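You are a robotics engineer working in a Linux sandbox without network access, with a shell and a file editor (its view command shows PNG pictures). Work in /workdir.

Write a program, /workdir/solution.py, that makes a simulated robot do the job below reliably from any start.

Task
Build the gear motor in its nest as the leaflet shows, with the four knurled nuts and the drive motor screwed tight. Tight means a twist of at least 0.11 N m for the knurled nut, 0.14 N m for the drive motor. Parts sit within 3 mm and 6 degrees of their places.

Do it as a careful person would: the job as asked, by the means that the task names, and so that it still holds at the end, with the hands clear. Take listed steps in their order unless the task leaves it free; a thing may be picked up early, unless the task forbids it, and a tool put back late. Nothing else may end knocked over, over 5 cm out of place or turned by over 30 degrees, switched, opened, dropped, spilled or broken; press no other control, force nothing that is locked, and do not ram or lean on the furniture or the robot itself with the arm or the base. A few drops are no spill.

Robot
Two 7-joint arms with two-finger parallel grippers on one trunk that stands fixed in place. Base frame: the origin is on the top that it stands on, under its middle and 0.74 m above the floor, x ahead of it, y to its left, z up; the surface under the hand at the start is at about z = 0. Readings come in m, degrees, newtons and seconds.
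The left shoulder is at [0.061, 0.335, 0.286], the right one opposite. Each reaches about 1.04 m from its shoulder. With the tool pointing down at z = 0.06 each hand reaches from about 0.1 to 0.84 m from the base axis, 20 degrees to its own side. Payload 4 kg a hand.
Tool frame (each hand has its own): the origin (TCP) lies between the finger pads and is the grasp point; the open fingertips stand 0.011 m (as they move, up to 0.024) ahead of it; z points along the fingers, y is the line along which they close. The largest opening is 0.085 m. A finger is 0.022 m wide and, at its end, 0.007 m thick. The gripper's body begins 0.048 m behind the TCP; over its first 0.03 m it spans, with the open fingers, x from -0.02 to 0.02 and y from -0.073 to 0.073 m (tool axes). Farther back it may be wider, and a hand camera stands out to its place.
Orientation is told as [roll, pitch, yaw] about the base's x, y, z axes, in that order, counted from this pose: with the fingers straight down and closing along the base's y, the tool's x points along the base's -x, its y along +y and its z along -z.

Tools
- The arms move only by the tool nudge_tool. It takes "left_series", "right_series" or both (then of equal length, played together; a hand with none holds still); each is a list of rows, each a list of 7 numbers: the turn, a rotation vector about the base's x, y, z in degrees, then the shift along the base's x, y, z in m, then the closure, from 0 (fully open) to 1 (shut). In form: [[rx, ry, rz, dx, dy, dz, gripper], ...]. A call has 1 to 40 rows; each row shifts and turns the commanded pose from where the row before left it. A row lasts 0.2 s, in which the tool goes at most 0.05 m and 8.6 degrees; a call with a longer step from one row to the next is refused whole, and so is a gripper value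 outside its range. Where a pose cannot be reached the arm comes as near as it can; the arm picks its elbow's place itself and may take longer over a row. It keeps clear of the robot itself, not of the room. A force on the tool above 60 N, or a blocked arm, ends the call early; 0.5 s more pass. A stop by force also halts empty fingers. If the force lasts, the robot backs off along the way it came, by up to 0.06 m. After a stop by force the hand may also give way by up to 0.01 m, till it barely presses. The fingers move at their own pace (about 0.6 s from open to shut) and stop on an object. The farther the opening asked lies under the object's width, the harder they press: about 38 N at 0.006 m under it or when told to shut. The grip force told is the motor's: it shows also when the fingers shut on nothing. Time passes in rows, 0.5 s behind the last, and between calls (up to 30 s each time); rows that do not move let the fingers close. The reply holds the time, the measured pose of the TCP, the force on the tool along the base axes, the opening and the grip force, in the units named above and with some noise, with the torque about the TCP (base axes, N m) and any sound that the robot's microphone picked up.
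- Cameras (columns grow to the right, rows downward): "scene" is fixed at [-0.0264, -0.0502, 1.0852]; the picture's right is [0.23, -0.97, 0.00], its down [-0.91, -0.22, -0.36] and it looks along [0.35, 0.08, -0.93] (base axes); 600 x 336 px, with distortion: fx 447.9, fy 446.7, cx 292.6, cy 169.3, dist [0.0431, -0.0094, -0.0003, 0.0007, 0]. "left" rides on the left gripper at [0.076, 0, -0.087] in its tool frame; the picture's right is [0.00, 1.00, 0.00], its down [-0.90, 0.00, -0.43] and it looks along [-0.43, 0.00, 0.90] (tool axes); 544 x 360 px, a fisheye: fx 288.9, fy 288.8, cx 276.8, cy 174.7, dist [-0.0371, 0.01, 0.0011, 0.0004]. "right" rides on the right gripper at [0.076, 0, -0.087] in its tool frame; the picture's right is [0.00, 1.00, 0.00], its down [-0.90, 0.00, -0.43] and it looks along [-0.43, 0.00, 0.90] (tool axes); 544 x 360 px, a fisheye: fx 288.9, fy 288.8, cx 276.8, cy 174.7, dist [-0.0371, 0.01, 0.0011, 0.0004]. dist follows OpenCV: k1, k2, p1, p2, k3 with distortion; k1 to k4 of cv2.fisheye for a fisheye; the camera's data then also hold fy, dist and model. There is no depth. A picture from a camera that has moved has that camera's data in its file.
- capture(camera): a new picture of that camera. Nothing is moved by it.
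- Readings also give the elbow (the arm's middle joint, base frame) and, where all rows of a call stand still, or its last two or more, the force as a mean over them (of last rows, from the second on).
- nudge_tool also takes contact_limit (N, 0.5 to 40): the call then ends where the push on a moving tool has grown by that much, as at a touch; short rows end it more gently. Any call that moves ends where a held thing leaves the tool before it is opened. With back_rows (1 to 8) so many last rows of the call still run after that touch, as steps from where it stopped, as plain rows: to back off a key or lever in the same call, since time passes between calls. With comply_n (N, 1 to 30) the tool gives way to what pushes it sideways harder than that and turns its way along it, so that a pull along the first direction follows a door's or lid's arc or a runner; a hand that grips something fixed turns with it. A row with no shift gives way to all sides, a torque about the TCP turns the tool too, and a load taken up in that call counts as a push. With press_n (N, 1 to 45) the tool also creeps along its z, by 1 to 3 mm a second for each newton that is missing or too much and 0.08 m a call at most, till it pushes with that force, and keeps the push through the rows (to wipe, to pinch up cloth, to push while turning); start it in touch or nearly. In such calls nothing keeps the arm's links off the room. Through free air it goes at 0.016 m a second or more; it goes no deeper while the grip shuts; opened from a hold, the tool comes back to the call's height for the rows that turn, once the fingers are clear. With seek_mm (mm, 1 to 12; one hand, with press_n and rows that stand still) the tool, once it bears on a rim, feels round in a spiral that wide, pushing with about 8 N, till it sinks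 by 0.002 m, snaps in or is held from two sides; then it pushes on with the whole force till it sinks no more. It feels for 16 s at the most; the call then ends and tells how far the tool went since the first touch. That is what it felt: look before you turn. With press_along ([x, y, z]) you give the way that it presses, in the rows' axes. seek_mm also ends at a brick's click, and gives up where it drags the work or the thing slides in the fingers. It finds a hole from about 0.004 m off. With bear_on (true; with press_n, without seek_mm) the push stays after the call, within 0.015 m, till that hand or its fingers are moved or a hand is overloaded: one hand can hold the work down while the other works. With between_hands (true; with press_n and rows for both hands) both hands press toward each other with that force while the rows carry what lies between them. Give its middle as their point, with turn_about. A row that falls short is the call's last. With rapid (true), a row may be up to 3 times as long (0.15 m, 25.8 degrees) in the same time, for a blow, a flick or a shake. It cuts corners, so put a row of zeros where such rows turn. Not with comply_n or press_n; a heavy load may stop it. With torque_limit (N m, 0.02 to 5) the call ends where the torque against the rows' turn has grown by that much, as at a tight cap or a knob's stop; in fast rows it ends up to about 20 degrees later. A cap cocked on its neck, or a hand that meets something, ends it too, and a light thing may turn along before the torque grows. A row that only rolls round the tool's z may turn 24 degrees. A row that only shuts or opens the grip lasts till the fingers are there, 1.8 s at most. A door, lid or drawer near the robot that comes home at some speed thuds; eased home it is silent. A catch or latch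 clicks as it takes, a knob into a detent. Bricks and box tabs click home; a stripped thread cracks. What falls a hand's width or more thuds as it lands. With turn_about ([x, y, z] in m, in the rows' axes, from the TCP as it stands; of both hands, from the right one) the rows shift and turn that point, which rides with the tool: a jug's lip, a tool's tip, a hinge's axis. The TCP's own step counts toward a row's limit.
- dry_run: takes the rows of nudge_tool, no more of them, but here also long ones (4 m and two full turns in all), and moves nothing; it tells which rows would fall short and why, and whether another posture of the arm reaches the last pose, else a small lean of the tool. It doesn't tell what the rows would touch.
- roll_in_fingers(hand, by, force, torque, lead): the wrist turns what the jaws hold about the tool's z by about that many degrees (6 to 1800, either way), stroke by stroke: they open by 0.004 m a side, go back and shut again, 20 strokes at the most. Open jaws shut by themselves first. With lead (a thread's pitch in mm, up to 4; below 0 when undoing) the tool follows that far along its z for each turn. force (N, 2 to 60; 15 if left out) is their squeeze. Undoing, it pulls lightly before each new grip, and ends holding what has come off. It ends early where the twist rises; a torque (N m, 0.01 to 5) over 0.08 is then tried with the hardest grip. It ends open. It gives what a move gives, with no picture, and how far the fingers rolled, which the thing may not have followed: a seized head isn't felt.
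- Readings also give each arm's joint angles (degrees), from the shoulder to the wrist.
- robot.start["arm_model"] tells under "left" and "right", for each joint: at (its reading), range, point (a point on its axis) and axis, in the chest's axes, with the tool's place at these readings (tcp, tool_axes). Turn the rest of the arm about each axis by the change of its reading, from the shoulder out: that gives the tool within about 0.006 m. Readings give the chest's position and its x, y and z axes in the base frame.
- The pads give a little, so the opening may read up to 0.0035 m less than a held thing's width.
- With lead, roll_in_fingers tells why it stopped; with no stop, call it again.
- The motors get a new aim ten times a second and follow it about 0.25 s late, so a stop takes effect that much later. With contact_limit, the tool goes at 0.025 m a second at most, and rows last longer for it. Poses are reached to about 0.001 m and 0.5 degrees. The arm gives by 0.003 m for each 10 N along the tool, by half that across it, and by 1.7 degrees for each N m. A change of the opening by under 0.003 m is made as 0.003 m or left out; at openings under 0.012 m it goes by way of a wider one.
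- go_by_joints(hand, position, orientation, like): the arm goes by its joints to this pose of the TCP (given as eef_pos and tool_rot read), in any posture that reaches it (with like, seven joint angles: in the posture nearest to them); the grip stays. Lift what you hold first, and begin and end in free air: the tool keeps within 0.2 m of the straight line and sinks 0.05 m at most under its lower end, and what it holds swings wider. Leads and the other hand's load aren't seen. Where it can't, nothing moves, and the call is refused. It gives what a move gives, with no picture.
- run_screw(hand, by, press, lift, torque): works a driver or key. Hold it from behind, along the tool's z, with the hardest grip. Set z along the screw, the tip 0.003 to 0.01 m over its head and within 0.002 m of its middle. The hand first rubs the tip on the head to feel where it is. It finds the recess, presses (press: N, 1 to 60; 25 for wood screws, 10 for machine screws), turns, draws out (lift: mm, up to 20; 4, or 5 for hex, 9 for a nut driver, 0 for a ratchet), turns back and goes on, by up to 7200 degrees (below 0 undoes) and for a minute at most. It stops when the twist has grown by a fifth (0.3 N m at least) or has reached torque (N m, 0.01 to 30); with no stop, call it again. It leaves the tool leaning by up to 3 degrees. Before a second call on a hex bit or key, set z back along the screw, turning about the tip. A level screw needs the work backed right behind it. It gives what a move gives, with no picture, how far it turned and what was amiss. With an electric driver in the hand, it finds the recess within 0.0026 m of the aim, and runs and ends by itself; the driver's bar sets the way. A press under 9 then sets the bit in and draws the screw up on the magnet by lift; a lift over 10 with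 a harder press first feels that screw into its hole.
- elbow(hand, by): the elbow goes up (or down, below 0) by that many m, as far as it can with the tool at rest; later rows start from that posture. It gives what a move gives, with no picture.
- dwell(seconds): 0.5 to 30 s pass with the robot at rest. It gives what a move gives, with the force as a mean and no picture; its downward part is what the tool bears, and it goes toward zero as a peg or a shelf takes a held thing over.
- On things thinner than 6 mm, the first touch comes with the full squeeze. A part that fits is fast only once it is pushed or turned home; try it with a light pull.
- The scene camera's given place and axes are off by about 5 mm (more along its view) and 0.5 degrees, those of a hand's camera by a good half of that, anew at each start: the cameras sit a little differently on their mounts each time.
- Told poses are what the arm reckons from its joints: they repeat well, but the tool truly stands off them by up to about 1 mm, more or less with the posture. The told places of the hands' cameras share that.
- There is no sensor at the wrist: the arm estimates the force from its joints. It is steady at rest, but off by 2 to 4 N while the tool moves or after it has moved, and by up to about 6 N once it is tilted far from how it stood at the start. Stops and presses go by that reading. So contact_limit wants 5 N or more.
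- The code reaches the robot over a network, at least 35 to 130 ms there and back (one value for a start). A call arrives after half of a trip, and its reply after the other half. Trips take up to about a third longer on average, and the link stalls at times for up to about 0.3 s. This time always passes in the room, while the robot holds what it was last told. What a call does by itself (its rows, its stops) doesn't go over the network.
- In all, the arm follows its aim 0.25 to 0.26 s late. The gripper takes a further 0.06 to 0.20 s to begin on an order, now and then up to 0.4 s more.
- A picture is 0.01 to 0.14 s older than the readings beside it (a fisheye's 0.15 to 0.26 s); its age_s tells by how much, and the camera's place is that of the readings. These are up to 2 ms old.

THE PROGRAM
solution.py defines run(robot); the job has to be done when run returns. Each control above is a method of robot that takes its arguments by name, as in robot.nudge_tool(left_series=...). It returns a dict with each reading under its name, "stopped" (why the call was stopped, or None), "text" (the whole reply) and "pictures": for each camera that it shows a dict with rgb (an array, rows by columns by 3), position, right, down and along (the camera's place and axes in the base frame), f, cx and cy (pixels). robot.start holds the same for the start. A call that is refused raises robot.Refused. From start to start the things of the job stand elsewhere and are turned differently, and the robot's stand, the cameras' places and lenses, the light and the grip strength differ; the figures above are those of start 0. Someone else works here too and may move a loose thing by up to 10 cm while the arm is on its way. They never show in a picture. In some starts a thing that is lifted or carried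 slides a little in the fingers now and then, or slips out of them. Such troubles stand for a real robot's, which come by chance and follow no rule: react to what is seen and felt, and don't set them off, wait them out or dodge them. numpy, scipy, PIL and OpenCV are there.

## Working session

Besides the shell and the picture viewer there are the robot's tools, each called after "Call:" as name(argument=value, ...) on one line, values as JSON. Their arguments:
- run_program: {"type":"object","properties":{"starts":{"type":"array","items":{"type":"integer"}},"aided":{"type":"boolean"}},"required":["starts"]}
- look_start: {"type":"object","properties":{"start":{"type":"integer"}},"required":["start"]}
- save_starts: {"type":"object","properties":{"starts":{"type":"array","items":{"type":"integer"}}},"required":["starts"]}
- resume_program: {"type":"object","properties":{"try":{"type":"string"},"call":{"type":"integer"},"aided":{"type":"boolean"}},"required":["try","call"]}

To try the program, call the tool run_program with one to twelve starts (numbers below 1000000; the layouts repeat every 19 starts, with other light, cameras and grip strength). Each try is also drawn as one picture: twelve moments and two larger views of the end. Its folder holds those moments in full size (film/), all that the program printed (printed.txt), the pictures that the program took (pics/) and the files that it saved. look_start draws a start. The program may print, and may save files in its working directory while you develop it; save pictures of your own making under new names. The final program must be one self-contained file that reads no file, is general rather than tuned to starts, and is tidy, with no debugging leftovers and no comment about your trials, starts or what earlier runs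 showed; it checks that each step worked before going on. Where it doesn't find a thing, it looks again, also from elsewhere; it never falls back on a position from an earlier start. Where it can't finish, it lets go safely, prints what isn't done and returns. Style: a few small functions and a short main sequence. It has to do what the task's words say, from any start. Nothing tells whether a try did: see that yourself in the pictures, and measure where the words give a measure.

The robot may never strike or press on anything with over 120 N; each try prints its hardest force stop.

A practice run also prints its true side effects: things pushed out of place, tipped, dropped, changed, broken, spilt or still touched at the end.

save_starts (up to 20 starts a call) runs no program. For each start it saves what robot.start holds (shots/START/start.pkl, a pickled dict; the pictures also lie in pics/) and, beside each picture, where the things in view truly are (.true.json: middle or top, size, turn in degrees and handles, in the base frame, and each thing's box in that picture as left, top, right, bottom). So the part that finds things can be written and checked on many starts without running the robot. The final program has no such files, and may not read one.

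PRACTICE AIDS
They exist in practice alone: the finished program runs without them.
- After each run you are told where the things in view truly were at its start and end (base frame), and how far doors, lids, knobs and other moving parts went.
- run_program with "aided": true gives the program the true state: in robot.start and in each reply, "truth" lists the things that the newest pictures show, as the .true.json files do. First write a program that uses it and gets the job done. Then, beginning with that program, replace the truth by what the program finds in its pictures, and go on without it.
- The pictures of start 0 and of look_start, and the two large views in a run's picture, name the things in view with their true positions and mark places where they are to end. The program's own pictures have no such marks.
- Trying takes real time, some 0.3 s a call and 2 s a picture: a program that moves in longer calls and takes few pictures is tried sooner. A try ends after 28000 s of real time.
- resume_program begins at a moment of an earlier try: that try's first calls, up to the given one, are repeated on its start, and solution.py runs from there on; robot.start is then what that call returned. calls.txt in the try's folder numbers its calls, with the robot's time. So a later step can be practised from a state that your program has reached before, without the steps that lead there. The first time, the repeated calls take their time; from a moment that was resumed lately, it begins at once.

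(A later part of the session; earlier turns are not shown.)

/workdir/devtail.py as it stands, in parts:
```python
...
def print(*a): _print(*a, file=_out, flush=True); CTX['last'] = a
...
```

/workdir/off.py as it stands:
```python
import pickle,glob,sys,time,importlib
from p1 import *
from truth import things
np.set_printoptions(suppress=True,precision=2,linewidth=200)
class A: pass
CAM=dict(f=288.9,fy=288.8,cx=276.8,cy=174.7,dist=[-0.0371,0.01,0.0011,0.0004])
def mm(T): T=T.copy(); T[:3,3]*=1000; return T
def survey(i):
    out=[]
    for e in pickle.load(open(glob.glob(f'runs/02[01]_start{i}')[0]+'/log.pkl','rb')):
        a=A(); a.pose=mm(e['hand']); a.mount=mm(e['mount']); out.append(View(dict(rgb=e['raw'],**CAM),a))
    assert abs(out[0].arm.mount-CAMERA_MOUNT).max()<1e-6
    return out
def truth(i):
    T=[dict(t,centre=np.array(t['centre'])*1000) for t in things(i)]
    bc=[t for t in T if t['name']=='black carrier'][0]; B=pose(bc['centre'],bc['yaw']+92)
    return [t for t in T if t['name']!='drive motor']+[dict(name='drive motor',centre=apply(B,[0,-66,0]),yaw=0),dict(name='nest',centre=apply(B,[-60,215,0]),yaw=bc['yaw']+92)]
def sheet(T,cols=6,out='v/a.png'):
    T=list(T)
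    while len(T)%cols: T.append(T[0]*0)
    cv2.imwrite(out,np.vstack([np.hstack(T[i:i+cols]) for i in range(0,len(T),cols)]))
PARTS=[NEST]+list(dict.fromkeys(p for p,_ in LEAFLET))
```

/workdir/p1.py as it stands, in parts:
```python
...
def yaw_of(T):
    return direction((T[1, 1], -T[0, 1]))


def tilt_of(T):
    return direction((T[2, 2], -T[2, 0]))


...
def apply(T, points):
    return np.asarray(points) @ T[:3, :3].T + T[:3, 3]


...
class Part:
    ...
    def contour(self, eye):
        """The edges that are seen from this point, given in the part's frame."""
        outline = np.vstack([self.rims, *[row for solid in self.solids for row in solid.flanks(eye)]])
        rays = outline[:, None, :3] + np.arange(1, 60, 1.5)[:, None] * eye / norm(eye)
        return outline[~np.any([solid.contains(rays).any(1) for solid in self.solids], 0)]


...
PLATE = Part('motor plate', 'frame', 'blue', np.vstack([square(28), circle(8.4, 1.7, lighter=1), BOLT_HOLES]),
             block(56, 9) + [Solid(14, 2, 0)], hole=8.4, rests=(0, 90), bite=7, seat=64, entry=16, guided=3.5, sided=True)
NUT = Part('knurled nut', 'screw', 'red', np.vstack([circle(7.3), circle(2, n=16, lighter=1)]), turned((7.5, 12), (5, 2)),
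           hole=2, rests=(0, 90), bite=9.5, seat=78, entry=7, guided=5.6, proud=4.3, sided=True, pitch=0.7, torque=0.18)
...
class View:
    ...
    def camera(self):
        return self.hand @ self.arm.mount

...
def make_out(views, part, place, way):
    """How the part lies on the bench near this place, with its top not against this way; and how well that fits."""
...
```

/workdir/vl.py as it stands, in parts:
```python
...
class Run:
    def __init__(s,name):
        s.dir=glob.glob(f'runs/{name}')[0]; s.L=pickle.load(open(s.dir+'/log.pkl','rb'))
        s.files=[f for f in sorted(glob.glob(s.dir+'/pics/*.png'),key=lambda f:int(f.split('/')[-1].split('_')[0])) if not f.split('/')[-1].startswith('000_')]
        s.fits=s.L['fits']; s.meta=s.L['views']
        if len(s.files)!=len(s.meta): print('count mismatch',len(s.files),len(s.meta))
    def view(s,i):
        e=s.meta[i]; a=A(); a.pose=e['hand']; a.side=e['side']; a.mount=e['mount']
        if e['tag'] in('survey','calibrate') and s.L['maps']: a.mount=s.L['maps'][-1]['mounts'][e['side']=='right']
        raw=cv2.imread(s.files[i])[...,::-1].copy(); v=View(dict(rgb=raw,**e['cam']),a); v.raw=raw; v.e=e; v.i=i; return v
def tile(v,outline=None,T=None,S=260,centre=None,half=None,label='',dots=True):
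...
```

```bash
cd /workdir && for s in 12 5 8 10 14; do echo "#### $s"; sed -n '/== motor plate/,$p' runs/037_start$s/log.txt | grep -v "fit sight\|lower \|held v\|set down\|TRUE held\|sits True" | sed 's/ RESTAGE room/ R/; s/direct room/D/; s/ cpu [0-9]*//; s/knurled //; s/motor //; s/  */ /g' | cut -c1-125; done > v/l.txt; wc v/l.txt; head -250 v/l.txt
```

```text
  631  6750 35597 v/l.txt
#### 12
 195 == plate real 183
 205 plan [ 552. -150. 9.] y-67.2 right tw3 t-0 D 10.0 m82 
 219 plan [ 552.4 -150.62 2. ] y-68.3 t180.0 left tw89 t55 R 10.0 m90 
 243 picked w55.9 f 37.6 [ 9.5 0. -21.2] y0.0 t125.0
 283 make_out v36 q0.77 [400. 280.] [399.76 286.62 28. ] y90.3 t90.0
 283 TRUE plate [400. 281. 28.] 90
 283 plan [399.76 286.62 28. ] y90.3 t90.0 left tw-123 t55 R 10.0 m81 
 303 picked w55.9 f 33.7 [ -0.78 0. -13.22] y0.0 t35.0
 323 plan [400. 280. 9.] y75.0 left tw83 t-0 D 10.0 m107 
 332 TROUBLE ['pick', 'sight'] what lies there does not look like it
 332 RETRY what lies there does not look like it
 411 survey 16
 425 plan [334. 338. 9.] y-16.9 left tw-19 t-0 D 10.0 m38 
 431 UPSIDE DOWN
 431 plan [334.47 337.28 2. ] y-16.1 t180.0 left tw-11 t-35 R 10.0 m175 
 442 picked w55.9 f 37.3 [ -7.17 0. -21.4 ] y180.0 t145.0
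 486 make_out v59 q0.76 [400. 260.] [401.04 254.69 28. ] y-75.0 t90.0
 486 TRUE plate [400. 258. 28.] 90
 486 plan [401.04 254.69 28. ] y-75.0 t90.0 left tw-42 t-35 R 10.0 m211 
 505 picked w55.9 f 37.4 [ -1.13 -0. -13.54] y-180.0 t55.0
 528 plan [400. 260. 9.] y-75.0 right tw45 t-0 D 10.0 m43 
 547 picked w55.9 f 41.6 [ -0.26 0. -12.54] y-0.0
 547 FETCHED
 567 TRUTH end [([399.0, 259.0, 6.0], 0)]
 567 == nut real 489
 567 plan [ 296. -206. 14.] y-0.0 left tw-69 t-0 D 8.0 m114 
 587 plan [ 294.68 -209.02 0. ] y-0.0 t180.0 right tw-34 t-35 R 10.0 m143 
 599 picked w14.9 f 33.1 [ -9.11 0. -27.49] y180.0 t145.0
 641 make_out v67 q0.44 [ 460. -180.] [ 465.06 -175.35 7.5 ] y56.9 t90.0
 641 TRUE nut [ 462. -180. 7.] 90
 641 plan [ 465.06 -175.35 7.5 ] y56.9 t90.0 right tw26 t-35 R 10.0 m125 
 668 picked w15.1 f 26.4 [ -7.6 0. -18.66] y-180.0 t55.0
 693 plan [320. 480. 14.] y75.0 left tw0 t-0 D 10.0 m65 
 700 UPSIDE DOWN
 703 plan [320.19 481.26 0. ] y75.0 t180.0 right tw4 t55 R 10.0 m116 
 728 picked w15.1 f 42.8 [ 11.11 0. -26.23] y-0.0 t125.0
 769 make_out v72 q0.64 [ 260. -100.] [ 262.92 -105.15 7.5 ] y-57.7 t90.0
 769 TRUE nut [259. -99. 7.] 90
 769 plan [ 262.92 -105.15 7.5 ] y-57.7 t90.0 left tw7 t-0 R 10.0 m119 
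 784 picked w15.1 f 42.8 [ -5.77 0. -19.74] y-180.0 t90.0
 821 make_out v75 q0.73 [320. 480.] [325.63 482.53 7.5 ] y29.4 t90.0
 821 TRUE nut [319. 479. 7.] 90
 821 plan [325.63 482.53 7.5 ] y29.4 t90.0 left tw-0 t-35 R 10.0 m61 
 839 picked w15.1 f 29.7 [ -7.48 0. -18.5 ] y-180.0 t55.0
 863 plan [320. 500. 14.] y105.0 left tw-3 t-0 D 10.0 m75 
 884 picked w15.1 f 42.6 [ 0.21 0. -14.64] y0.0
 884 FETCHED
 903 TRUTH end [([125.0, 43.0, 7.0], 0), ([231.0, 90.0, 7.0], 0), ([319.0, 480.0, 7.0], 0)]
 903 == black ring gear real 723
 903 plan [ 86. 118. 16.] y-7.5 right tw-84 t-15 R 8.0 m47 
 914 plan [ 84.34 118.73 0. ] y-7.1 t180.0 right tw-71 t-35 R 10.0 m64 
 930 picked w55.9 f 42.1 [ -6.58 0. -24.14] y-180.0 t145.0
 975 make_out v83 q0.74 [ 460. -180.] [ 465.24 -171.82 28. ] y59.4 t90.0
 975 TRUE black ring gear [ 460. -179. 28.] 90
 975 plan [ 465.24 -171.82 28. ] y59.4 t90.0 right tw27 t-35 R 10.0 m131 
 987 picked w55.9 f 42.3 [ -4.29 0. -11.21] y-180.0 t55.0
 1011 plan [ 460. -180. 16.] y60.0 left tw22 t-0 D 10.0 m75 
 1032 picked w55.9 f 42.5 [-0.31 0. -6.94] y-90.0
 1032 FETCHED
 1053 TRUTH end [([260.0, -100.0, 8.0], 180)]
 1053 end real 858 MB 264
#### 5
 202 == plate real 193
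 202 plan [126. -12. 9.] y-82.7 left tw73 t-15 R 6.0 m53 
 219 plan [125.5 -11.64 2. ] y-83.4 t180.0 left tw-3 t-35 R 8.0 m28 
 231 picked w55.9 f 32.9 [ -7.45 -0. -21.56] y-180.0 t145.0
 275 make_out v39 q0.58 [420. 240.] [425.37 245.13 28. ] y45.2 t90.0
 275 TRUE plate [421. 241. 28.] 90
 275 plan [425.37 245.13 28. ] y45.2 t90.0 left tw40 t-35 R 10.0 m174 
 291 picked w55.9 f 32.9 [ -1.46 0. -13.67] y180.0 t55.0
 315 plan [420. 240. 9.] y60.0 right tw2 t-0 D 10.0 m49 
 327 UPSIDE DOWN
 327 plan [421.12 240.09 2. ] y59.3 t180.0 right tw3 t55 R 10.0 m178 
 339 picked w55.9 f 32.6 [ 9.31 -0. -20.92] y0.0 t125.0
 387 make_out v44 q0.79 [420. 240.] [417.62 243.47 28. ] y105.8 t90.0
 387 TRUE plate [419. 240. 28.] 90
 387 plan [417.62 243.47 28. ] y105.8 t90.0 left tw-60 t-0 R 10.0 m136 
 403 picked w55.9 f 33.2 [ 4.55 0. -15.54] y0.0 t90.0
 435 make_out v47 q0.74 [420. 240.] [416.23 241.54 28. ] y164.7 t90.0
 435 TRUE plate [419. 241. 28.] 90
 435 plan [416.23 241.54 28. ] y164.7 t90.0 left tw-1 t-0 R 10.0 m138 
 448 picked w55.9 f 33.1 [ 4.47 0. -16.03] y-0.0 t90.0
 478 make_out v50 q0.73 [420. 240.] [415.31 241.47 28. ] y165.1 t90.0
 478 TRUE plate [419. 240. 28.] 90
 478 plan [415.31 241.47 28. ] y165.1 t90.0 left tw-1 t-0 R 10.0 m137 
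 490 picked w55.9 f 32.9 [ 4.57 0. -15.73] y-0.0 t90.0
 519 make_out v53 q0.72 [420. 240.] [415.64 240.64 28. ] y165.1 t90.0
 519 TRUE plate [419. 240. 28.] 90
 519 plan [415.64 240.64 28. ] y165.1 t90.0 left tw-1 t-0 R 10.0 m137 
 534 picked w55.9 f 33.0 [ 4.56 0. -15.93] y0.0 t90.0
 562 make_out v56 q0.70 [420. 240.] [415.79 241.02 28. ] y164.6 t90.0
 562 TRUE plate [419. 240. 28.] 90
 562 plan [415.79 241.02 28. ] y164.6 t90.0 left tw-1 t-0 R 10.0 m137 
 577 picked w55.9 f 32.7 [ 4.49 -0. -15.83] y-0.0 t90.0
 577 RETRY it could not be taken the right way
 616 make_out v59 q0.74 [420. 240.] [415.51 241.33 28. ] y164.8 t90.0
 616 TRUE plate [419. 240. 28.] 90
 616 plan [415.51 241.33 28. ] y164.8 t90.0 left tw-1 t-0 R 10.0 m137 
 628 picked w55.9 f 33.3 [ 4.3 0. -15.04] y-0.0 t90.0
 656 make_out v62 q0.68 [420. 240.] [415.64 241.35 28. ] y164.8 t90.1
 656 TRUE plate [419. 240. 28.] 90
 656 plan [415.64 241.35 28. ] y164.8 t90.1 left tw-1 t-0 R 10.0 m137 
 670 picked w55.9 f 33.0 [ 4.48 0. -15.83] y-0.0 t90.1
 701 make_out v65 q0.69 [420. 240.] [414.66 240.76 28. ] y164.9 t90.0
 701 TRUE plate [418. 240. 28.] 90
 701 plan [414.66 240.76 28. ] y164.9 t90.0 left tw-1 t-0 R 10.0 m136 
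 715 picked w55.9 f 33.1 [ 4.73 -0. -15.14] y0.0 t90.0
 744 make_out v68 q0.73 [420. 240.] [416.56 240.92 28. ] y164.7 t90.1
 744 TRUE plate [420. 240. 28.] 90
 744 plan [416.56 240.92 28. ] y164.7 t90.1 left tw-1 t-0 R 10.0 m138 
 758 picked w55.9 f 33.1 [ 4.39 0. -15.63] y0.0 t90.1
 789 make_out v71 q0.74 [420. 240.] [416.12 241.14 28. ] y165.1 t90.0
 789 TRUE plate [419. 240. 28.] 90
 789 plan [416.12 241.14 28. ] y165.1 t90.0 left tw-1 t-0 R 10.0 m138 
 803 picked w55.9 f 32.7 [ 4.79 0. -15.44] y-0.0 t90.0
 838 make_out v74 q0.71 [420. 240.] [415.83 240.7 28. ] y165.0 t90.1
 838 TRUE plate [419. 240. 28.] 90
 838 plan [415.83 240.7 28. ] y165.0 t90.1 left tw-1 t-0 R 10.0 m137 
 851 picked w55.9 f 32.8 [ 4.79 0. -15.74] y0.0 t90.1
 881 make_out v77 q0.70 [420. 240.] [415.73 240.42 28. ] y164.4 t90.1
 881 TRUE plate [419. 240. 28.] 90
 881 plan [415.73 240.42 28. ] y164.4 t90.1 left tw-1 t-0 R 10.0 m137 
 894 picked w55.9 f 32.8 [ 4.7 0. -15.04] y0.0 t90.1
 922 make_out v80 q0.72 [420. 240.] [415.4 241.07 28. ] y164.9 t90.0
 922 TRUE plate [419. 240. 28.] 90
 922 plan [415.4 241.07 28. ] y164.9 t90.0 left tw-1 t-0 R 10.0 m137 
 936 picked w55.9 f 32.5 [ 4.64 0. -15.53] y-0.0 t90.0
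 936 RETRY it could not be taken the right way
 972 make_out v83 q0.76 [420. 240.] [415.09 240.51 28. ] y165.0 t90.0
 972 TRUE plate [418. 240. 28.] 90
 972 plan [415.09 240.51 28. ] y165.0 t90.0 left tw-1 t-0 R 10.0 m137 
 986 picked w55.9 f 33.1 [ 4.7 0. -15.14] y-0.0 t90.0
 1019 make_out v86 q0.71 [420. 240.] [415.72 241.32 28. ] y164.8 t90.0
 1019 TRUE plate [419. 240. 28.] 90
 1019 plan [415.72 241.32 28. ] y164.8 t90.0 left tw-1 t-0 R 10.0 m137 
 1033 picked w55.9 f 33.4 [ 4.3 0. -15.63] y-0.0 t90.0
 1063 make_out v89 q0.74 [420. 240.] [416.24 240.54 28. ] y164.9 t90.0
 1063 TRUE plate [419. 240. 28.] 90
 1063 plan [416.24 240.54 28. ] y164.9 t90.0 left tw-1 t-0 R 10.0 m138 
 1082 picked w55.9 f 33.2 [ 4.37 0. -15.54] y-0.0 t90.0
 1110 make_out v92 q0.75 [420. 240.] [415.59 241.65 28. ] y165.0 t90.0
 1110 TRUE plate [419. 241. 28.] 90
 1110 plan [415.59 241.65 28. ] y165.0 t90.0 left tw-1 t-0 R 10.0 m137 
 1126 picked w55.9 f 32.4 [ 4.22 0. -16.04] y-0.0 t90.0
 1155 make_out v95 q0.71 [420. 240.] [414.97 241.08 28. ] y165.1 t89.9
 1155 TRUE plate [419. 240. 28.] 90
 1155 plan [414.97 241.08 28. ] y165.1 t89.9 left tw-1 t-0 R 10.0 m137 
 1170 picked w55.9 f 32.8 [ 4.56 0. -15.44] y0.0 t89.9
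 1202 make_out v98 q0.75 [420. 240.] [416.32 241.39 28. ] y164.9 t90.0
 1202 TRUE plate [420. 240. 28.] 90
 1202 plan [416.32 241.39 28. ] y164.9 t90.0 left tw-1 t-0 R 10.0 m138 
 1217 picked w55.9 f 32.8 [ 4.83 0. -15.53] y-0.0 t90.0
 1251 make_out v101 q0.73 [420. 240.] [416.25 240.72 28. ] y165.0 t90.0
 1251 TRUE plate [420. 240. 28.] 90
 1251 plan [416.25 240.72 28. ] y165.0 t90.0 left tw-1 t-0 R 10.0 m138 
 1264 picked w55.9 f 32.9 [ 4.61 0. -15.44] y0.0 t90.0
 1294 make_out v104 q0.74 [420. 240.] [415.62 240.65 28. ] y165.1 t90.0
 1294 TRUE plate [419. 240. 28.] 90
 1294 plan [415.62 240.65 28. ] y165.1 t90.0 left tw-1 t-0 R 10.0 m137 
 1312 picked w55.9 f 32.5 [ 4.38 0. -15.63] y-0.0 t90.0
 1312 RETRY it could not be taken the right way
 1349 make_out v107 q0.76 [420. 240.] [416.13 241.15 28. ] y164.8 t90.0
 1349 TRUE plate [419. 240. 28.] 90
 1349 plan [416.13 241.15 28. ] y164.8 t90.0 left tw-1 t-0 R 10.0 m138 
 1363 picked w55.9 f 33.0 [ 4.24 -0. -15.73] y0.0 t90.0
 1395 make_out v110 q0.75 [420. 240.] [415.95 240.97 28. ] y164.9 t90.0
 1395 TRUE plate [419. 240. 28.] 90
 1395 plan [415.95 240.97 28. ] y164.9 t90.0 left tw-1 t-0 R 10.0 m137 
 1413 picked w55.9 f 33.1 [ 4.7 0. -15.64] y0.0 t90.0
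 1442 make_out v113 q0.74 [420. 240.] [415.99 240.8 28. ] y164.8 t90.0
 1442 TRUE plate [419. 240. 28.] 90
 1442 plan [415.99 240.8 28. ] y164.8 t90.0 left tw-1 t-0 R 10.0 m138 
 1458 picked w55.9 f 32.7 [ 4.31 0. -15.74] y-0.0 t90.0
 1491 make_out v116 q0.74 [420. 240.] [415.36 240.42 28. ] y165.4 t90.0
 1491 TRUE plate [419. 240. 28.] 90
 1491 plan [415.36 240.42 28. ] y165.4 t90.0 left tw-0 t-0 R 10.0 m137 
 1504 picked w55.9 f 32.8 [ 4.75 -0. -16.04] y-0.0 t90.0
 1537 make_out v119 q0.70 [420. 240.] [415.14 241.18 28. ] y165.3 t90.0
 1537 TRUE plate [418. 240. 28.] 90
 1537 plan [415.14 241.18 28. ] y165.3 t90.0 left tw-1 t-0 R 10.0 m137 
 1549 picked w55.9 f 33.7 [ 4.49 0. -15.54] y-0.0 t90.0
 1577 make_out v122 q0.74 [420. 240.] [415.03 240.94 28. ] y164.7 t90.0
 1577 TRUE plate [418. 240. 28.] 90
 1577 plan [415.03 240.94 28. ] y164.7 t90.0 left tw-1 t-0 R 10.0 m137 
 1593 picked w55.9 f 32.7 [ 4.35 0. -15.64] y0.0 t90.0
 1622 make_out v125 q0.76 [420. 240.] [416.36 241.5 28. ] y164.7 t90.0
 1622 TRUE plate [419. 240. 28.] 90
 1622 plan [416.36 241.5 28. ] y164.7 t90.0 left tw-1 t-0 R 10.0 m138 
 1637 picked w55.9 f 33.4 [ 4.72 0. -15.63] y-0.0 t90.0
 1670 make_out v128 q0.72 [420. 240.] [415.84 241.32 28. ] y165.1 t90.0
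 1670 TRUE plate [419. 240. 28.] 90
 1670 plan [415.84 241.32 28. ] y165.1 t90.0 left tw-1 t-0 R 10.0 m137 
 1684 picked w55.9 f 33.0 [ 4.54 0. -15.73] y0.0 t90.0
 1684 RETRY it could not be taken the right way
 1691 == nut real 1448
 1691 plan [ 456. -336. 14.] y-0.0 right tw1 t-0 D 4.0 m160 
 1699 TROUBLE ['test', 'sight'] what lies there does not look like it
 1699 RETRY what lies there does not look like it
 1707 SOUND heard: thud, thud
 1795 survey 19
 1795 plan [ 552. -324. 14.] y-0.0 right tw119 t-0 D 8.0 m163 
 1818 plan [ 552.36 -324.4 0. ] y-0.0 t180.0 right tw56 t55 R 10.0 m62 
 1836 picked w14.8 f 33.3 [ 11.03 0. -26.3 ] y0.0 t125.0
 1885 make_out v154 q0.43 [420. 240.] [419.48 241.27 14. ] y-0.0
 1885 TRUE nut [419. 241. 7.] 90
 1885 plan [419.48 241.27 14. ] y-0.0 left tw89 t-0 D 10.0 m134 
 1892 TROUBLE ['test', 'pick', 'sight'] what lies there does not look like it
 1892 RETRY what lies there does not look like it
 1991 survey 19
 1991 plan [ 326. -186. 14.] y-0.0 right tw-28 t-0 D 4.0 m67 
 2016 plan [ 327.34 -185.62 14. ] y-0.0 right tw-58 t-0 D 6.0 m68 
 2032 picked w14.8 f 33.1 [ 0.26 -0. -14.82] y0.0
 2032 FETCHED
 2056 TRUTH end [([419.0, 241.0, 7.0], 90), ([362.0, -311.0, 7.0], 0), ([459.0, 61.0, 7.0], 0)]
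 2056 == black ring gear real 1816
 2056 plan [ 208. -264. 16.] y-36.2 left tw130 t-0 D 10.0 m67 
 2068 plan [ 205.9 -264.95 0. ] y-35.4 t180.0 left tw-74 t55 R 10.0 m105 
 2089 picked w55.9 f 33.0 [ 10.24 0. -22.92] y-0.0 t125.0
 2127 make_out v185 q0.67 [340. 200.] [341.09 192.86 28. ] y-90.2 t90.0
 2127 TRUE black ring gear [340. 201. 28.] 90
 2139 plan [341.09 192.86 28. ] y-90.2 t90.0 left tw-42 t-35 R 10.0 m184 
 2153 picked w55.9 f 33.1 [ -4.07 0. -11.84] y-180.0 t55.0
 2180 plan [340. 200. 16.] y45.0 left tw-20 t-0 D 10.0 m72 
 2196 picked w55.9 f 32.8 [-0.38 0. -7.64] y-90.0
 2196 FETCHED
 2213 TRUTH end [([340.0, 200.0, 8.0], 0)]
 2213 end real 1945 MB 276
#### 8
 197 == plate real 189
 208 plan [670. -96. 9.] y-8.7 right tw-30 t-0 D 10.0 m70 
 216 plan [670.04 -96.75 2. ] y-8.2 t180.0 right tw-46 t55 R 10.0 m207 
 229 picked w56.0 f 25.9 [ 9.11 0. -20.56] y0.0 t125.0
 270 make_out v38 q0.44 [280. 100.] [278.86 106.55 28. ] y104.8 t90.0
 270 TRUE plate [281. 102. 28.] 90
 270 plan [278.86 106.55 28. ] y104.8 t90.0 right tw42 t-0 R 10.0 m129 
 282 picked w56.0 f 29.9 [ -4.54 0. -15.06] y-180.0 t90.0
 313 make_out v41 q0.51 [280. 100.] [282.84 103.76 28. ] y45.0 t90.0
 313 TRUE plate [280. 100. 28.] 90
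 313 plan [282.84 103.76 28. ] y45.0 t90.0 right tw-18 t-0 R 10.0 m130 
 325 picked w56.0 f 29.7 [ -4.31 0. -15.86] y180.0 t90.0
 354 make_out v44 q0.52 [280. 100.] [283.36 103.8 28. ] y44.9 t90.0
 354 TRUE plate [280. 100. 28.] 90
 354 plan [283.36 103.8 28. ] y44.9 t90.0 right tw-18 t-0 R 10.0 m130 
 369 picked w56.0 f 29.4 [ -4.5 -0. -15.06] y180.0 t90.0
 398 make_out v47 q0.57 [280. 100.] [283.09 103.65 28. ] y44.7 t90.0
 398 TRUE plate [280. 100. 28.] 90
 398 plan [283.09 103.65 28. ] y44.7 t90.0 right tw-18 t-0 R 10.0 m130 
 414 picked w56.0 f 25.5 [ -4.27 -0. -16.06] y-180.0 t90.0
 443 make_out v50 q0.51 [280. 100.] [282.44 103.76 28. ] y45.4 t90.0
```

```bash
cd /workdir && awk '/####/{p=0; print} /== nut/{p=1} p' v/l.txt | awk '/#### 8/{q=1} q' | cut -c1-120 | head -150; grep -c . v/l.txt; awk '/#### 10/{p=1} /== nut/{if(p&&n++)p=p} p' v/l.txt | grep -c "t90.0 .* t-0 R"; grep "TRUTH end" runs/037_*/log.txt | grep -v "7.0\]" | cut -c1-170
```

```text
#### 8
 1681 == nut real 1435
 1681 plan [ 866. -216. 14.] y-0.0 right tw-10 t35 R 4.0 m96 
 1682 SOUND heard: thud
 1691 plan [ 865.73 -216.34 0. ] y-0.0 t180.0 right tw-12 t55 R 10.0 m121 
 1708 picked w14.7 f 25.7 [ 10.83 0. -26.3 ] y-0.0 t125.0
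 1748 make_out v133 q0.54 [280. 100.] [278.2 99.03 14. ] y-0.0
 1748 TRUE nut [279. 100. 7.] 90
 1757 plan [278.2 99.03 14. ] y-0.0 left tw-73 t-0 D 10.0 m82 
 1769 TROUBLE ['test', 'pick', 'sight'] what lies there does not look like it
 1769 RETRY what lies there does not look like it
 1855 survey 18
 1855 plan [526. 10. 14.] y-0.0 right tw-36 t-0 D 6.0 m146 
 1877 plan [526.81 9.7 14. ] y-0.0 right tw-36 t-0 D 6.0 m145 
 1893 picked w14.4 f 26.0 [ 0.19 0. -14.66] y-0.0
 1893 FETCHED
 1913 TRUTH end [([279.0, 100.0, 7.0], 90), ([651.0, 110.0, 7.0], 0), ([652.0, -199.0, 7.0], 0)]
 1913 == white planet gear real 1660
 1913 plan [750. -82. 10.] y-0.0 right tw28 t15 R 10.0 m64 
 1923 plan [749.97 -81.33 0. ] y-0.0 t180.0 right tw16 t55 R 10.0 m149 
 1939 picked w15.4 f 23.5 [ 11.62 0. -25.69] y0.0 t125.0
 1956 SHORT ['set_down', 'go_to_rest', 'go', 'call'] ['right hand out of reach, approached as far as the arm can: row 5 
 1956 TROUBLE ['test', 'test', 'set_down', 'go_to_rest', 'go'] the right hand did not get where it was sent
 1976 make_out v163 q0.72 [ 500. -220.] [ 483.02 -222.65 10. ] y-0.0
 1976 TRUE white planet gear [ 484. -223. 5.] 0
 1976 plan [ 483.02 -222.65 10. ] y-0.0 right tw1 t-0 D 4.0 m117 
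 1996 picked w15.7 f 22.7 [ 0.06 0. -19.76] y-0.0
 1996 FETCHED
 2015 TRUTH end [([240.0, -80.0, 5.0], 0), ([546.0, 104.0, 5.0], 0), ([885.0, -124.0, 5.0], 0)]
 2015 end real 1750 MB 269
#### 10
 597 == nut real 509
 597 plan [ 314. -212. 14.] y-0.0 right tw110 t-0 D 10.0 m45 
 610 plan [ 314.2 -213.49 0. ] y-0.0 t180.0 right tw60 t-35 R 10.0 m81 
 622 picked w15.2 f 21.5 [ -9.42 -0. -27.61] y180.0 t145.0
 666 make_out v73 q0.55 [460. 180.] [460.56 179.41 14. ] y-0.0
 666 plan [460.56 179.41 14. ] y-0.0 left tw6 t-0 D 4.0 m191 
 675 TROUBLE ['test', 'pick', 'sight'] what lies there does not look like it
 675 RETRY what lies there does not look like it
 771 survey 19
 788 plan [ 252. -242. 14.] y-0.0 left tw-4 t-0 D 10.0 m89 
 799 plan [ 250.88 -241.5 14. ] y-0.0 left tw12 t-0 D 10.0 m88 
 814 picked w14.7 f 32.3 [ -0.02 0. -14.62] y-0.0
 814 FETCHED
 837 TRUTH end [([356.0, -251.0, 7.0], 0), ([460.0, 80.0, 7.0], 0), ([196.0, -340.0, 7.0], 0)]
 837 == white planet gear real 703
 837 plan [ 268. -202. 10.] y-0.0 left tw-6 t-0 D 10.0 m107 
 850 plan [ 267.04 -201.86 0. ] y-0.0 t180.0 left tw16 t55 R 10.0 m59 
 867 picked w15.5 f 32.4 [ 12.08 0. -26.03] y-0.0 t125.0
 911 make_out v104 q0.73 [460. 0.] [459.36 -7.57 8. ] y-104.7 t90.0
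 911 TRUE white planet gear [460. -3. 7.] 90
 911 plan [459.36 -7.57 8. ] y-104.7 t90.0 right tw30 t-20 R 10.0 m111 
 928 picked w15.5 f 33.1 [ 5.66 0. -23.26] y-0.0 t110.0
 941 SHORT ['set_down', 'go_to_rest', 'go', 'call'] ['right hand out of reach, approached as far as the arm can: row 8 (
 966 make_out v107 q0.77 [460. 0.] [458.86 -5.6 8. ] y-105.3 t90.0
 966 TRUE white planet gear [460. -1. 7.] 90
 966 plan [458.86 -5.6 8. ] y-105.3 t90.0 right tw29 t-20 R 10.0 m109 
 978 picked w15.5 f 33.0 [ 5.71 0. -23.28] y0.0 t110.0
 990 SHORT ['set_down', 'go_to_rest', 'go', 'call'] ['right hand out of reach, approached as far as the arm can: row 8 (
 1014 make_out v110 q0.91 [460. 0.] [461.72 5.27 8. ] y75.7 t90.0
 1014 TRUE white planet gear [460. 0. 7.] 90
 1014 dry run short [463.25 11.24 27.43] y-104.3 t-35.0
 1026 plan [461.72 5.27 8. ] y75.7 t90.0 left tw94 t-35 R 10.0 m213 
 1044 picked w15.5 f 33.5 [ -6.23 0. -19.47] y180.0 t55.0
 1047 STOP ['test', 'test', 'test', 'set_down', 'go', 'call'] stopped in row 8 (left hand): the held thing left the tool
 1047 SOUND heard: thud
 1047 TROUBLE ['test', 'test', 'set_down', 'go'] the left hand did not get where it was sent
 1047 RETRY the left hand did not get where it was sent
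 1145 survey 19
 1145 plan [ 370. -464. 10.] y-0.0 right tw68 t-0 D 8.0 m102 
 1168 plan [ 368.48 -465.07 10. ] y-0.0 right tw-6 t-0 D 10.0 m101 
 1186 picked w15.2 f 23.8 [ -0.15 -0. -19.32] y0.0
 1186 FETCHED
 1210 TRUTH end [([432.0, 86.0, 7.0], 90), ([460.0, 0.0, 5.0], 0), ([301.0, -151.0, 5.0], 0)]
 1210 end real 1036 MB 275
#### 14
 1859 == nut real 1570
 1859 plan [250. -86. 14.] y-0.0 right tw-22 t-0 D 10.0 m74 
 1913 make_out v133 q0.60 [480. 320.] [484.32 319.53 28. ] y0.2 t90.0
 1913 TRUE plate [479. 320. 28.] 90
 1913 plan [484.32 319.53 28. ] y0.2 t90.0 left tw2 t-0 R -6.347918516224571 m185 
 1925 GRASP BLOCKED
 1925 plan [484.32 319.53 28. ] y0.2 t90.0 left tw2 t20 R -6.501604741541278 m69 BLOCKED 1
 1932 GRASP BLOCKED
 1932 plan [484.32 319.53 28. ] y0.2 t90.0 left tw2 t-0 R -6.347918516224571 m185 BLOCKED 2
 1940 GRASP BLOCKED
 1940 plan [484.32 319.53 28. ] y0.2 t90.0 left tw2 t20 R -6.501604741541278 m69 BLOCKED 3
 1947 GRASP BLOCKED
 1947 plan [484.32 319.53 28. ] y0.2 t90.0 left tw2 t-0 R -6.347918516224571 m185 BLOCKED 4
 1955 GRASP BLOCKED
 1955 plan [484.32 319.53 28. ] y0.2 t90.0 left tw2 t20 R -6.501604741541278 m69 BLOCKED 5
 1962 GRASP BLOCKED
 1965 plan [484.32 319.53 28. ] y0.2 t90.0 right tw-71 t35 R -6.609880302019324 m38 BLOCKED 6
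 1980 GRASP BLOCKED
 1980 TROUBLE ['test', 'pick'] the fingers do not get at it
 1980 RETRY the fingers do not get at it
 2077 survey 18
 2077 plan [250. -86. 14.] y-0.0 right tw-22 t-0 D 10.0 m74 
 2102 plan [249.32 -85.76 14. ] y-0.0 right tw-7 t-0 D 10.0 m73 
 2119 picked w15.2 f 27.5 [ 0.15 0. -14.25] y0.0
 2119 FETCHED
 2138 TRUTH end [([418.0, -369.0, 7.0], 0), ([480.0, 20.0, 7.0], 0), ([477.0, -224.0, 7.0], 0)]
 2138 == white planet gear real 1833
 2138 plan [262. 140. 10.] y-0.0 right tw113 t-0 D 6.0 m112 
 2162 plan [260.6 140.76 0. ] y-0.0 t180.0 left tw-127 t55 R 6.0 m108 
 2183 picked w14.8 f 31.3 [ 11.25 0. -25.17] y-0.0 t125.0
 2230 make_out v161 q0.75 [360. 340.] [378.39 346.63 10. ] y-0.0
 2230 plan [378.39 346.63 10. ] y-0.0 left tw12 t-0 D 4.0 m83 
 2252 picked w15.2 f 32.2 [ 0.17 0. -19.65] y-0.0
 2252 FETCHED
 2274 TRUTH end [([480.0, -60.0, 5.0], 180), ([350.0, -185.0, 5.0], 0), ([309.0, -78.0, 5.0], 0)]
 2274 end real 1947 MB 269
631
28
runs/037_start0/log.txt:  527    TRUTH end [([200.0, -39.0, 6.0], 0)]
runs/037_start0/log.txt: 1137    TRUTH end [([460.0, -20.0, 12.0], 0)]
runs/037_start10/log.txt:  597    TRUTH end [([200.0, -20.0, 6.0], 0)]
runs/037_start12/log.txt:  567    TRUTH end [([399.0, 259.0, 6.0], 0)]
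runs/037_start12/log.txt: 1053    TRUTH end [([260.0, -100.0, 8.0], 180)]
runs/037_start14/log.txt: 2274    TRUTH end [([480.0, -60.0, 5.0], 180), ([350.0, -185.0, 5.0], 0), ([309.0, -78.0, 5.0], 0)]
runs/037_start2/log.txt:  587    TRUTH end [([362.0, 261.0, 6.0], 0)]
runs/037_start2/log.txt: 1048    TRUTH end [([301.0, -20.0, 8.0], 0)]
runs/037_start3/log.txt:  429    TRUTH end [([361.0, 400.0, 6.0], 0)]
runs/037_start3/log.txt:  938    TRUTH end [([500.0, -1.0, 5.0], 0), ([281.0, 250.0, 5.0], 0), ([202.0, 443.0, 5.0], 0)]
runs/037_start5/log.txt: 2213    TRUTH end [([340.0, 200.0, 8.0], 0)]
runs/037_start8/log.txt: 2015    TRUTH end [([240.0, -80.0, 5.0], 0), ([546.0, 104.0, 5.0], 0), ([885.0, -124.0, 5.0], 0)]
```

```bash
cd /workdir && python - <<'E'
from vl import *
T=[]
for name,step in (('037_start12','black ring gear'),('037_start14','white planet gear')):
    r=Run(name)
    F=[f for f in r.fits if f['step']==step and f['tag']=='sight' and len(f['views'])==2]
    for f in (F[0],F[-1]):
        for i in f['views']: T.append(tile(r.view(i),f['outline'],f['T'],390,label=f"{name} v{i}",dots=False))
sheet(T,4)
E
```

```text
count mismatch 90 87
count mismatch 167 165
```

View /workdir/v/a.png

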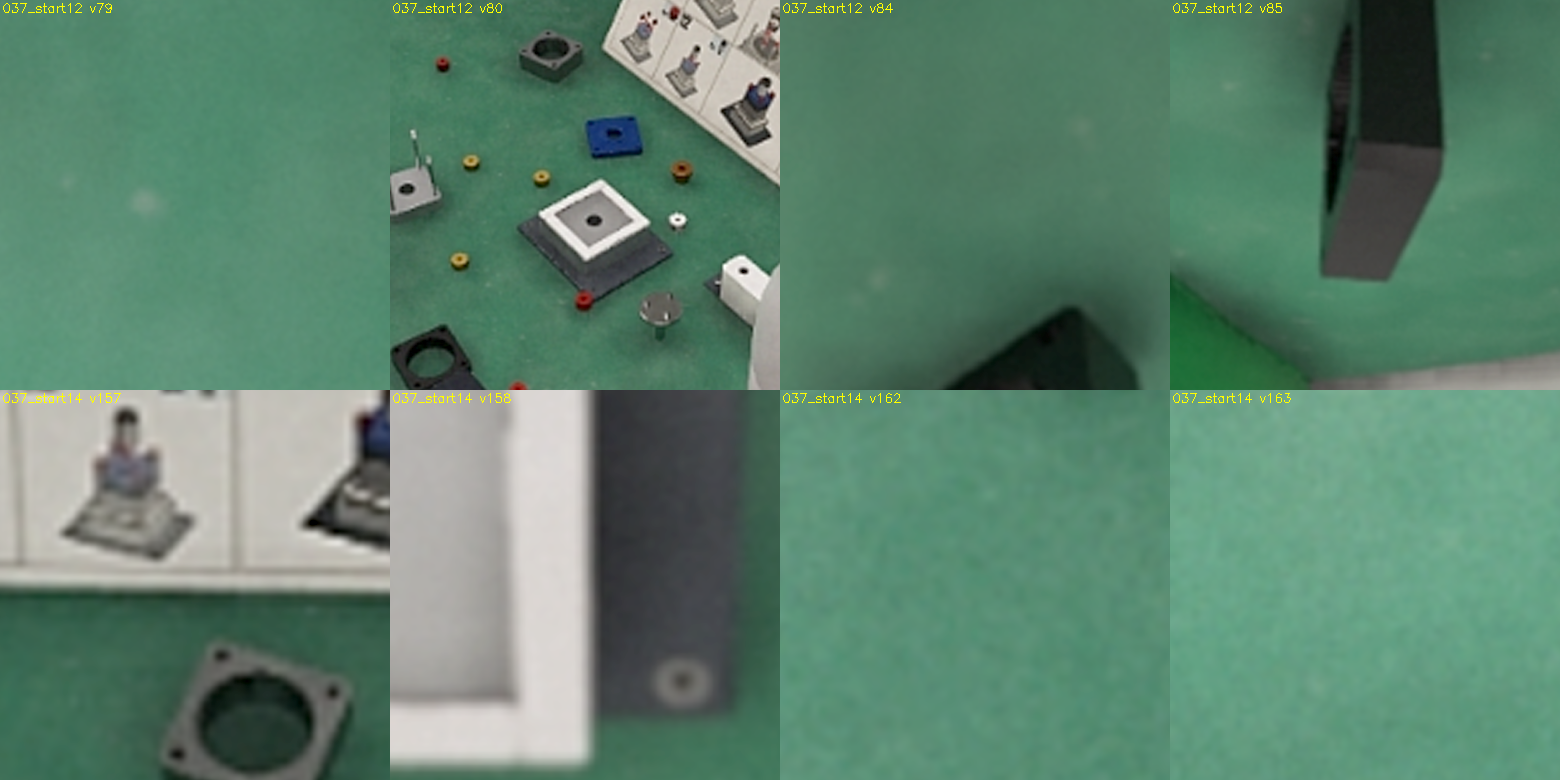

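```bash
cd /workdir && sed -i "s/if not f.split('\/')\[-1\].startswith('000_')\]/if not f.split('\/')[-1].startswith('000_') and 'scene' not in f]/" vl.py && python - <<'E'
from vl import *
T=[]
for name,step in (('037_start12','black ring gear'),('037_start14','white planet gear')):
    r=Run(name)
    F=[f for f in r.fits if f['step']==step and f['tag']=='sight' and len(f['views'])==2]
    for f in (F[0],F[-1]):
        for i in f['views']: T.append(tile(r.view(i),f['outline'],f['T'],390,label=f"{name} v{i}",dots=False))
sheet(T,4)
E
```

```text
(no output)
```

View /workdir/v/a.png

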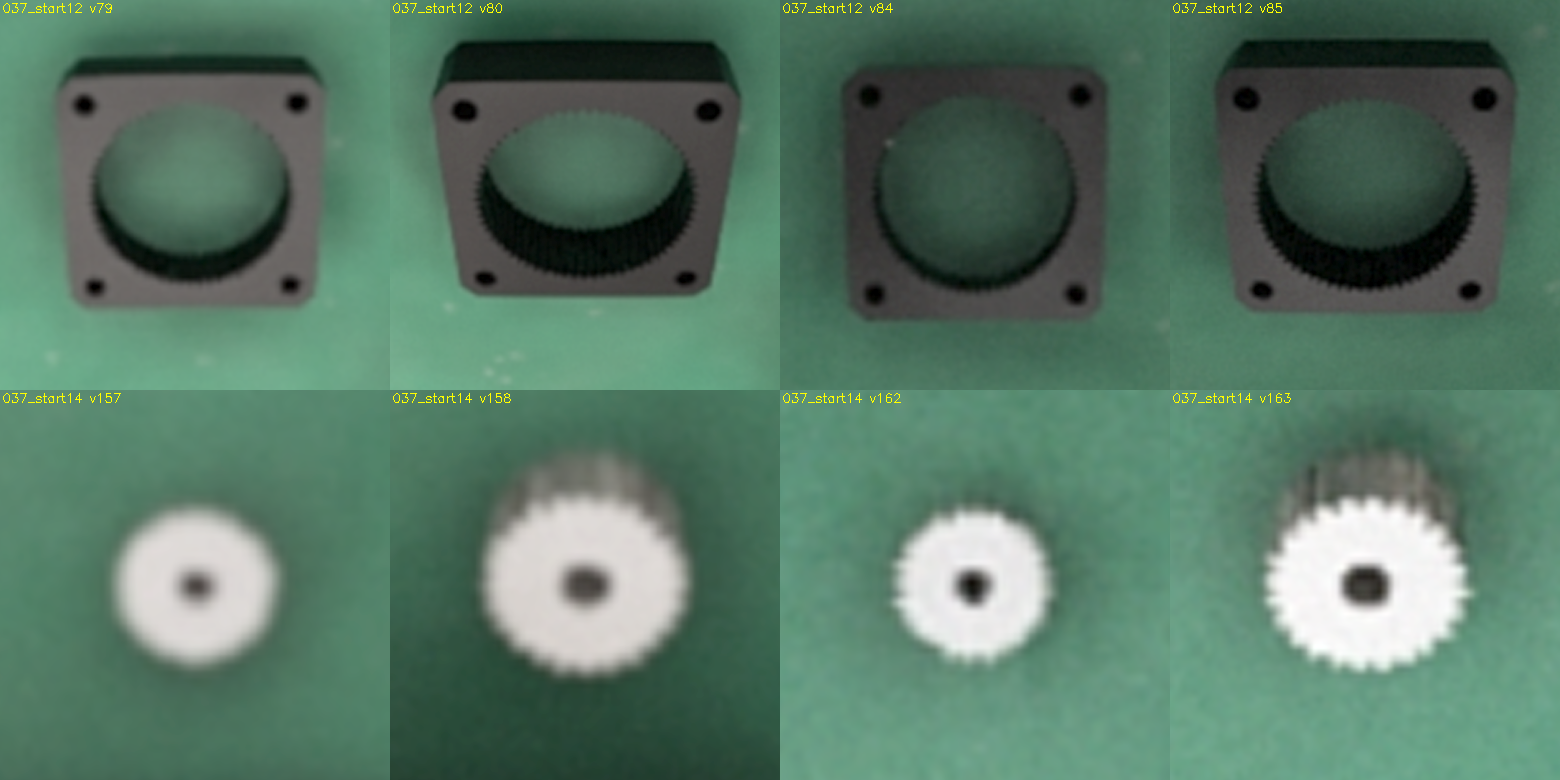

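```bash
cd /workdir && python - <<'E'
from vl import *
T=[]
r=Run('037_start0')
f=[f for f in r.fits if f['step']=='grey ring gear' and f['tag']=='make_out'][0]
for i in f['views']: T.append(tile(r.view(i),f['outline'],f['T'],260,label=f"v{i}",dots=False))
f=[f for f in r.fits if f['step']=='grey ring gear' and f['tag']=='sight' and len(f['views'])==2]
for g in (f[0],f[-1]): T.append(tile(r.view(g['views'][1]),g['outline'],g['T'],260,label="",dots=False))
T.append(T[0]*0)
for name,vi in (('037_start0',60),('037_start5',154),('037_start8',133),('037_start10',73),('037_start2',57),('037_start12',67)):
    r=Run(name); f=[f for f in r.fits if f['tag']=='make_out' and f['views'][-1]==vi][0]
    for i in f['views']:
        v=r.view(i); T.append(tile(v,NUT.contour(apply(inv(f['T']),v.camera[:3,3])),f['T'],260,label=f"{name} v{i} q{f['q']:.2f} t{tilt_of(f['T']):.0f}"))
sheet(T,6)
E
```

```text
(no output)
```

View /workdir/v/a.png

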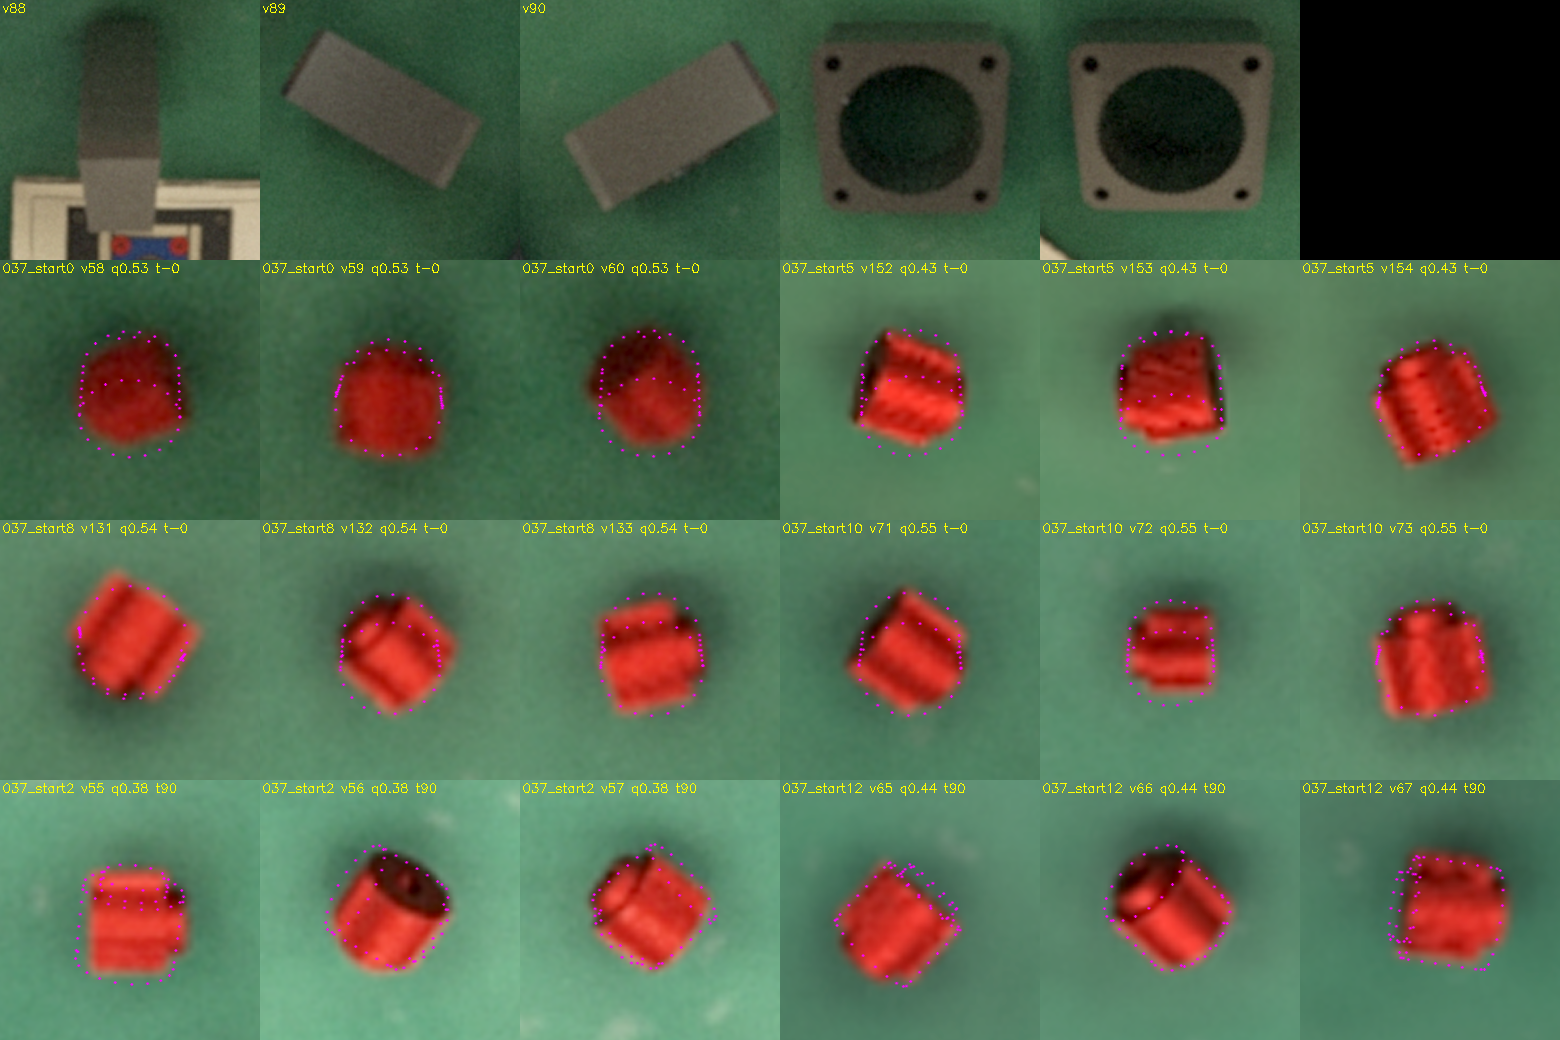

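```bash
cd /workdir && cat > t_m.py <<'E'
from vl import *
import dataclasses
for d in sorted(glob.glob('runs/037_*')):
    r=Run(d[5:]); n=0
    for f in r.fits:
        if f['tag']=='make_out' and f['step'] in ('knurled nut','motor plate'):
            part=NUT if f['step']=='knurled nut' else PLATE
            if part is PLATE:
                n+=1
                if n>2: continue
            V=[r.view(i) for i in f['views']]
            L=dataclasses.replace(part,rests=(90,)); U=dataclasses.replace(part,rests=(0,))
            T,q=make_out(V,L,f['guess'],(0,0)); T2,q2=make_out(V,L,f['guess'],-T[:2,2]); T0,q0=make_out(V,U,f['guess'],(0,0))
            print(d[9:],part.name[-5:],f['views'][-1],'was y%.0f t%.0f q%.2f'%(yaw_of(f['T']),tilt_of(f['T']),f['q']),'| free y%.0f q%.2f | opp y%.0f q%.2f | up q%.2f'%(yaw_of(T),q,yaw_of(T2),q2,q0),flush=True)
E
time python t_m.py
```

```text
start0 plate 38 was y14 t90 q0.36 | free y14 q0.36 | opp y-165 q0.53 | up q0.15
start0 plate 41 was y-90 t90 q0.53 | free y90 q0.63 | opp y-90 q0.53 | up q0.13
start0 d nut 54 was y-73 t90 q0.48 | free y106 q0.66 | opp y-73 q0.48 | up q0.45
start0 d nut 57 was y-35 t90 q0.50 | free y149 q0.60 | opp y-35 q0.50 | up q0.47
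start0 d nut 60 was y-0 t-0 q0.53 | free y134 q0.62 | opp y-51 q0.48 | up q0.53
start10 plate 39 was y-30 t90 q0.66 | free y150 q0.73 | opp y-30 q0.66 | up q0.14
start10 plate 62 was y165 t90 q0.70 | free y165 q0.70 | opp y-15 q0.64 | up q0.11
start10 d nut 73 was y-0 t-0 q0.55 | free y-90 q0.62 | opp y-180 q0.48 | up q0.55
start12 plate 36 was y90 t90 q0.77 | free y90 q0.77 | opp y-90 q0.72 | up q0.14
start12 plate 59 was y-75 t90 q0.76 | free y-75 q0.76 | opp y105 q0.57 | up q0.14
start12 d nut 67 was y57 t90 q0.44 | free y-121 q0.50 | opp y57 q0.44 | up q0.40
start12 d nut 72 was y-58 t90 q0.64 | free y-58 q0.64 | opp y124 q0.49 | up q0.44
start12 d nut 75 was y29 t90 q0.73 | free y29 q0.73 | opp y-151 q0.55 | up q0.39
start14 plate 38 was y-90 t90 q0.52 | free y90 q0.66 | opp y-90 q0.52 | up q0.18
start14 plate 41 was y-0 t90 q0.56 | free y180 q0.58 | opp y-0 q0.56 | up q0.19
start14 d nut 133 was y0 t90 q0.60 | free y83 q0.27 | opp y-77 q0.25 | up q0.34
start2 plate 38 was y45 t90 q0.57 | free y-135 q0.78 | opp y45 q0.57 | up q0.20
start2 plate 41 was y-15 t90 q0.68 | free y165 q0.72 | opp y-15 q0.68 | up q0.21
start2 d nut 57 was y-7 t90 q0.38 | free y-89 q0.72 | opp y-7 q0.38 | up q0.36
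start3 plate 35 was y-45 t90 q0.57 | free y135 q0.77 | opp y-45 q0.57 | up q0.19
start3 plate 40 was y105 t90 q0.74 | free y105 q0.74 | opp y-75 q0.62 | up q0.20
start3 d nut 48 was y90 t90 q0.60 | free y-90 q0.70 | opp y90 q0.60 | up q0.38
start3 d nut 53 was y-0 t-0 q0.82 | free y30 q0.40 | opp y128 q0.38 | up q0.82
start5 plate 39 was y45 t90 q0.58 | free y-135 q0.72 | opp y45 q0.58 | up q0.14
start5 plate 44 was y106 t90 q0.79 | free y106 q0.79 | opp y-74 q0.55 | up q0.14
start5 d nut 154 was y-0 t-0 q0.43 | free y-75 q0.65 | opp y17 q0.38 | up q0.43
start8 plate 38 was y105 t90 q0.44 | free y-75 q0.77 | opp y105 q0.44 | up q0.15
start8 plate 41 was y45 t90 q0.51 | free y-135 q0.56 | opp y45 q0.51 | up q0.13
start8 d nut 133 was y-0 t-0 q0.54 | free y-76 q0.57 | opp y18 q0.50 | up q0.54
real	0m33.139s
user	0m33.120s
sys	0m0.096s
```

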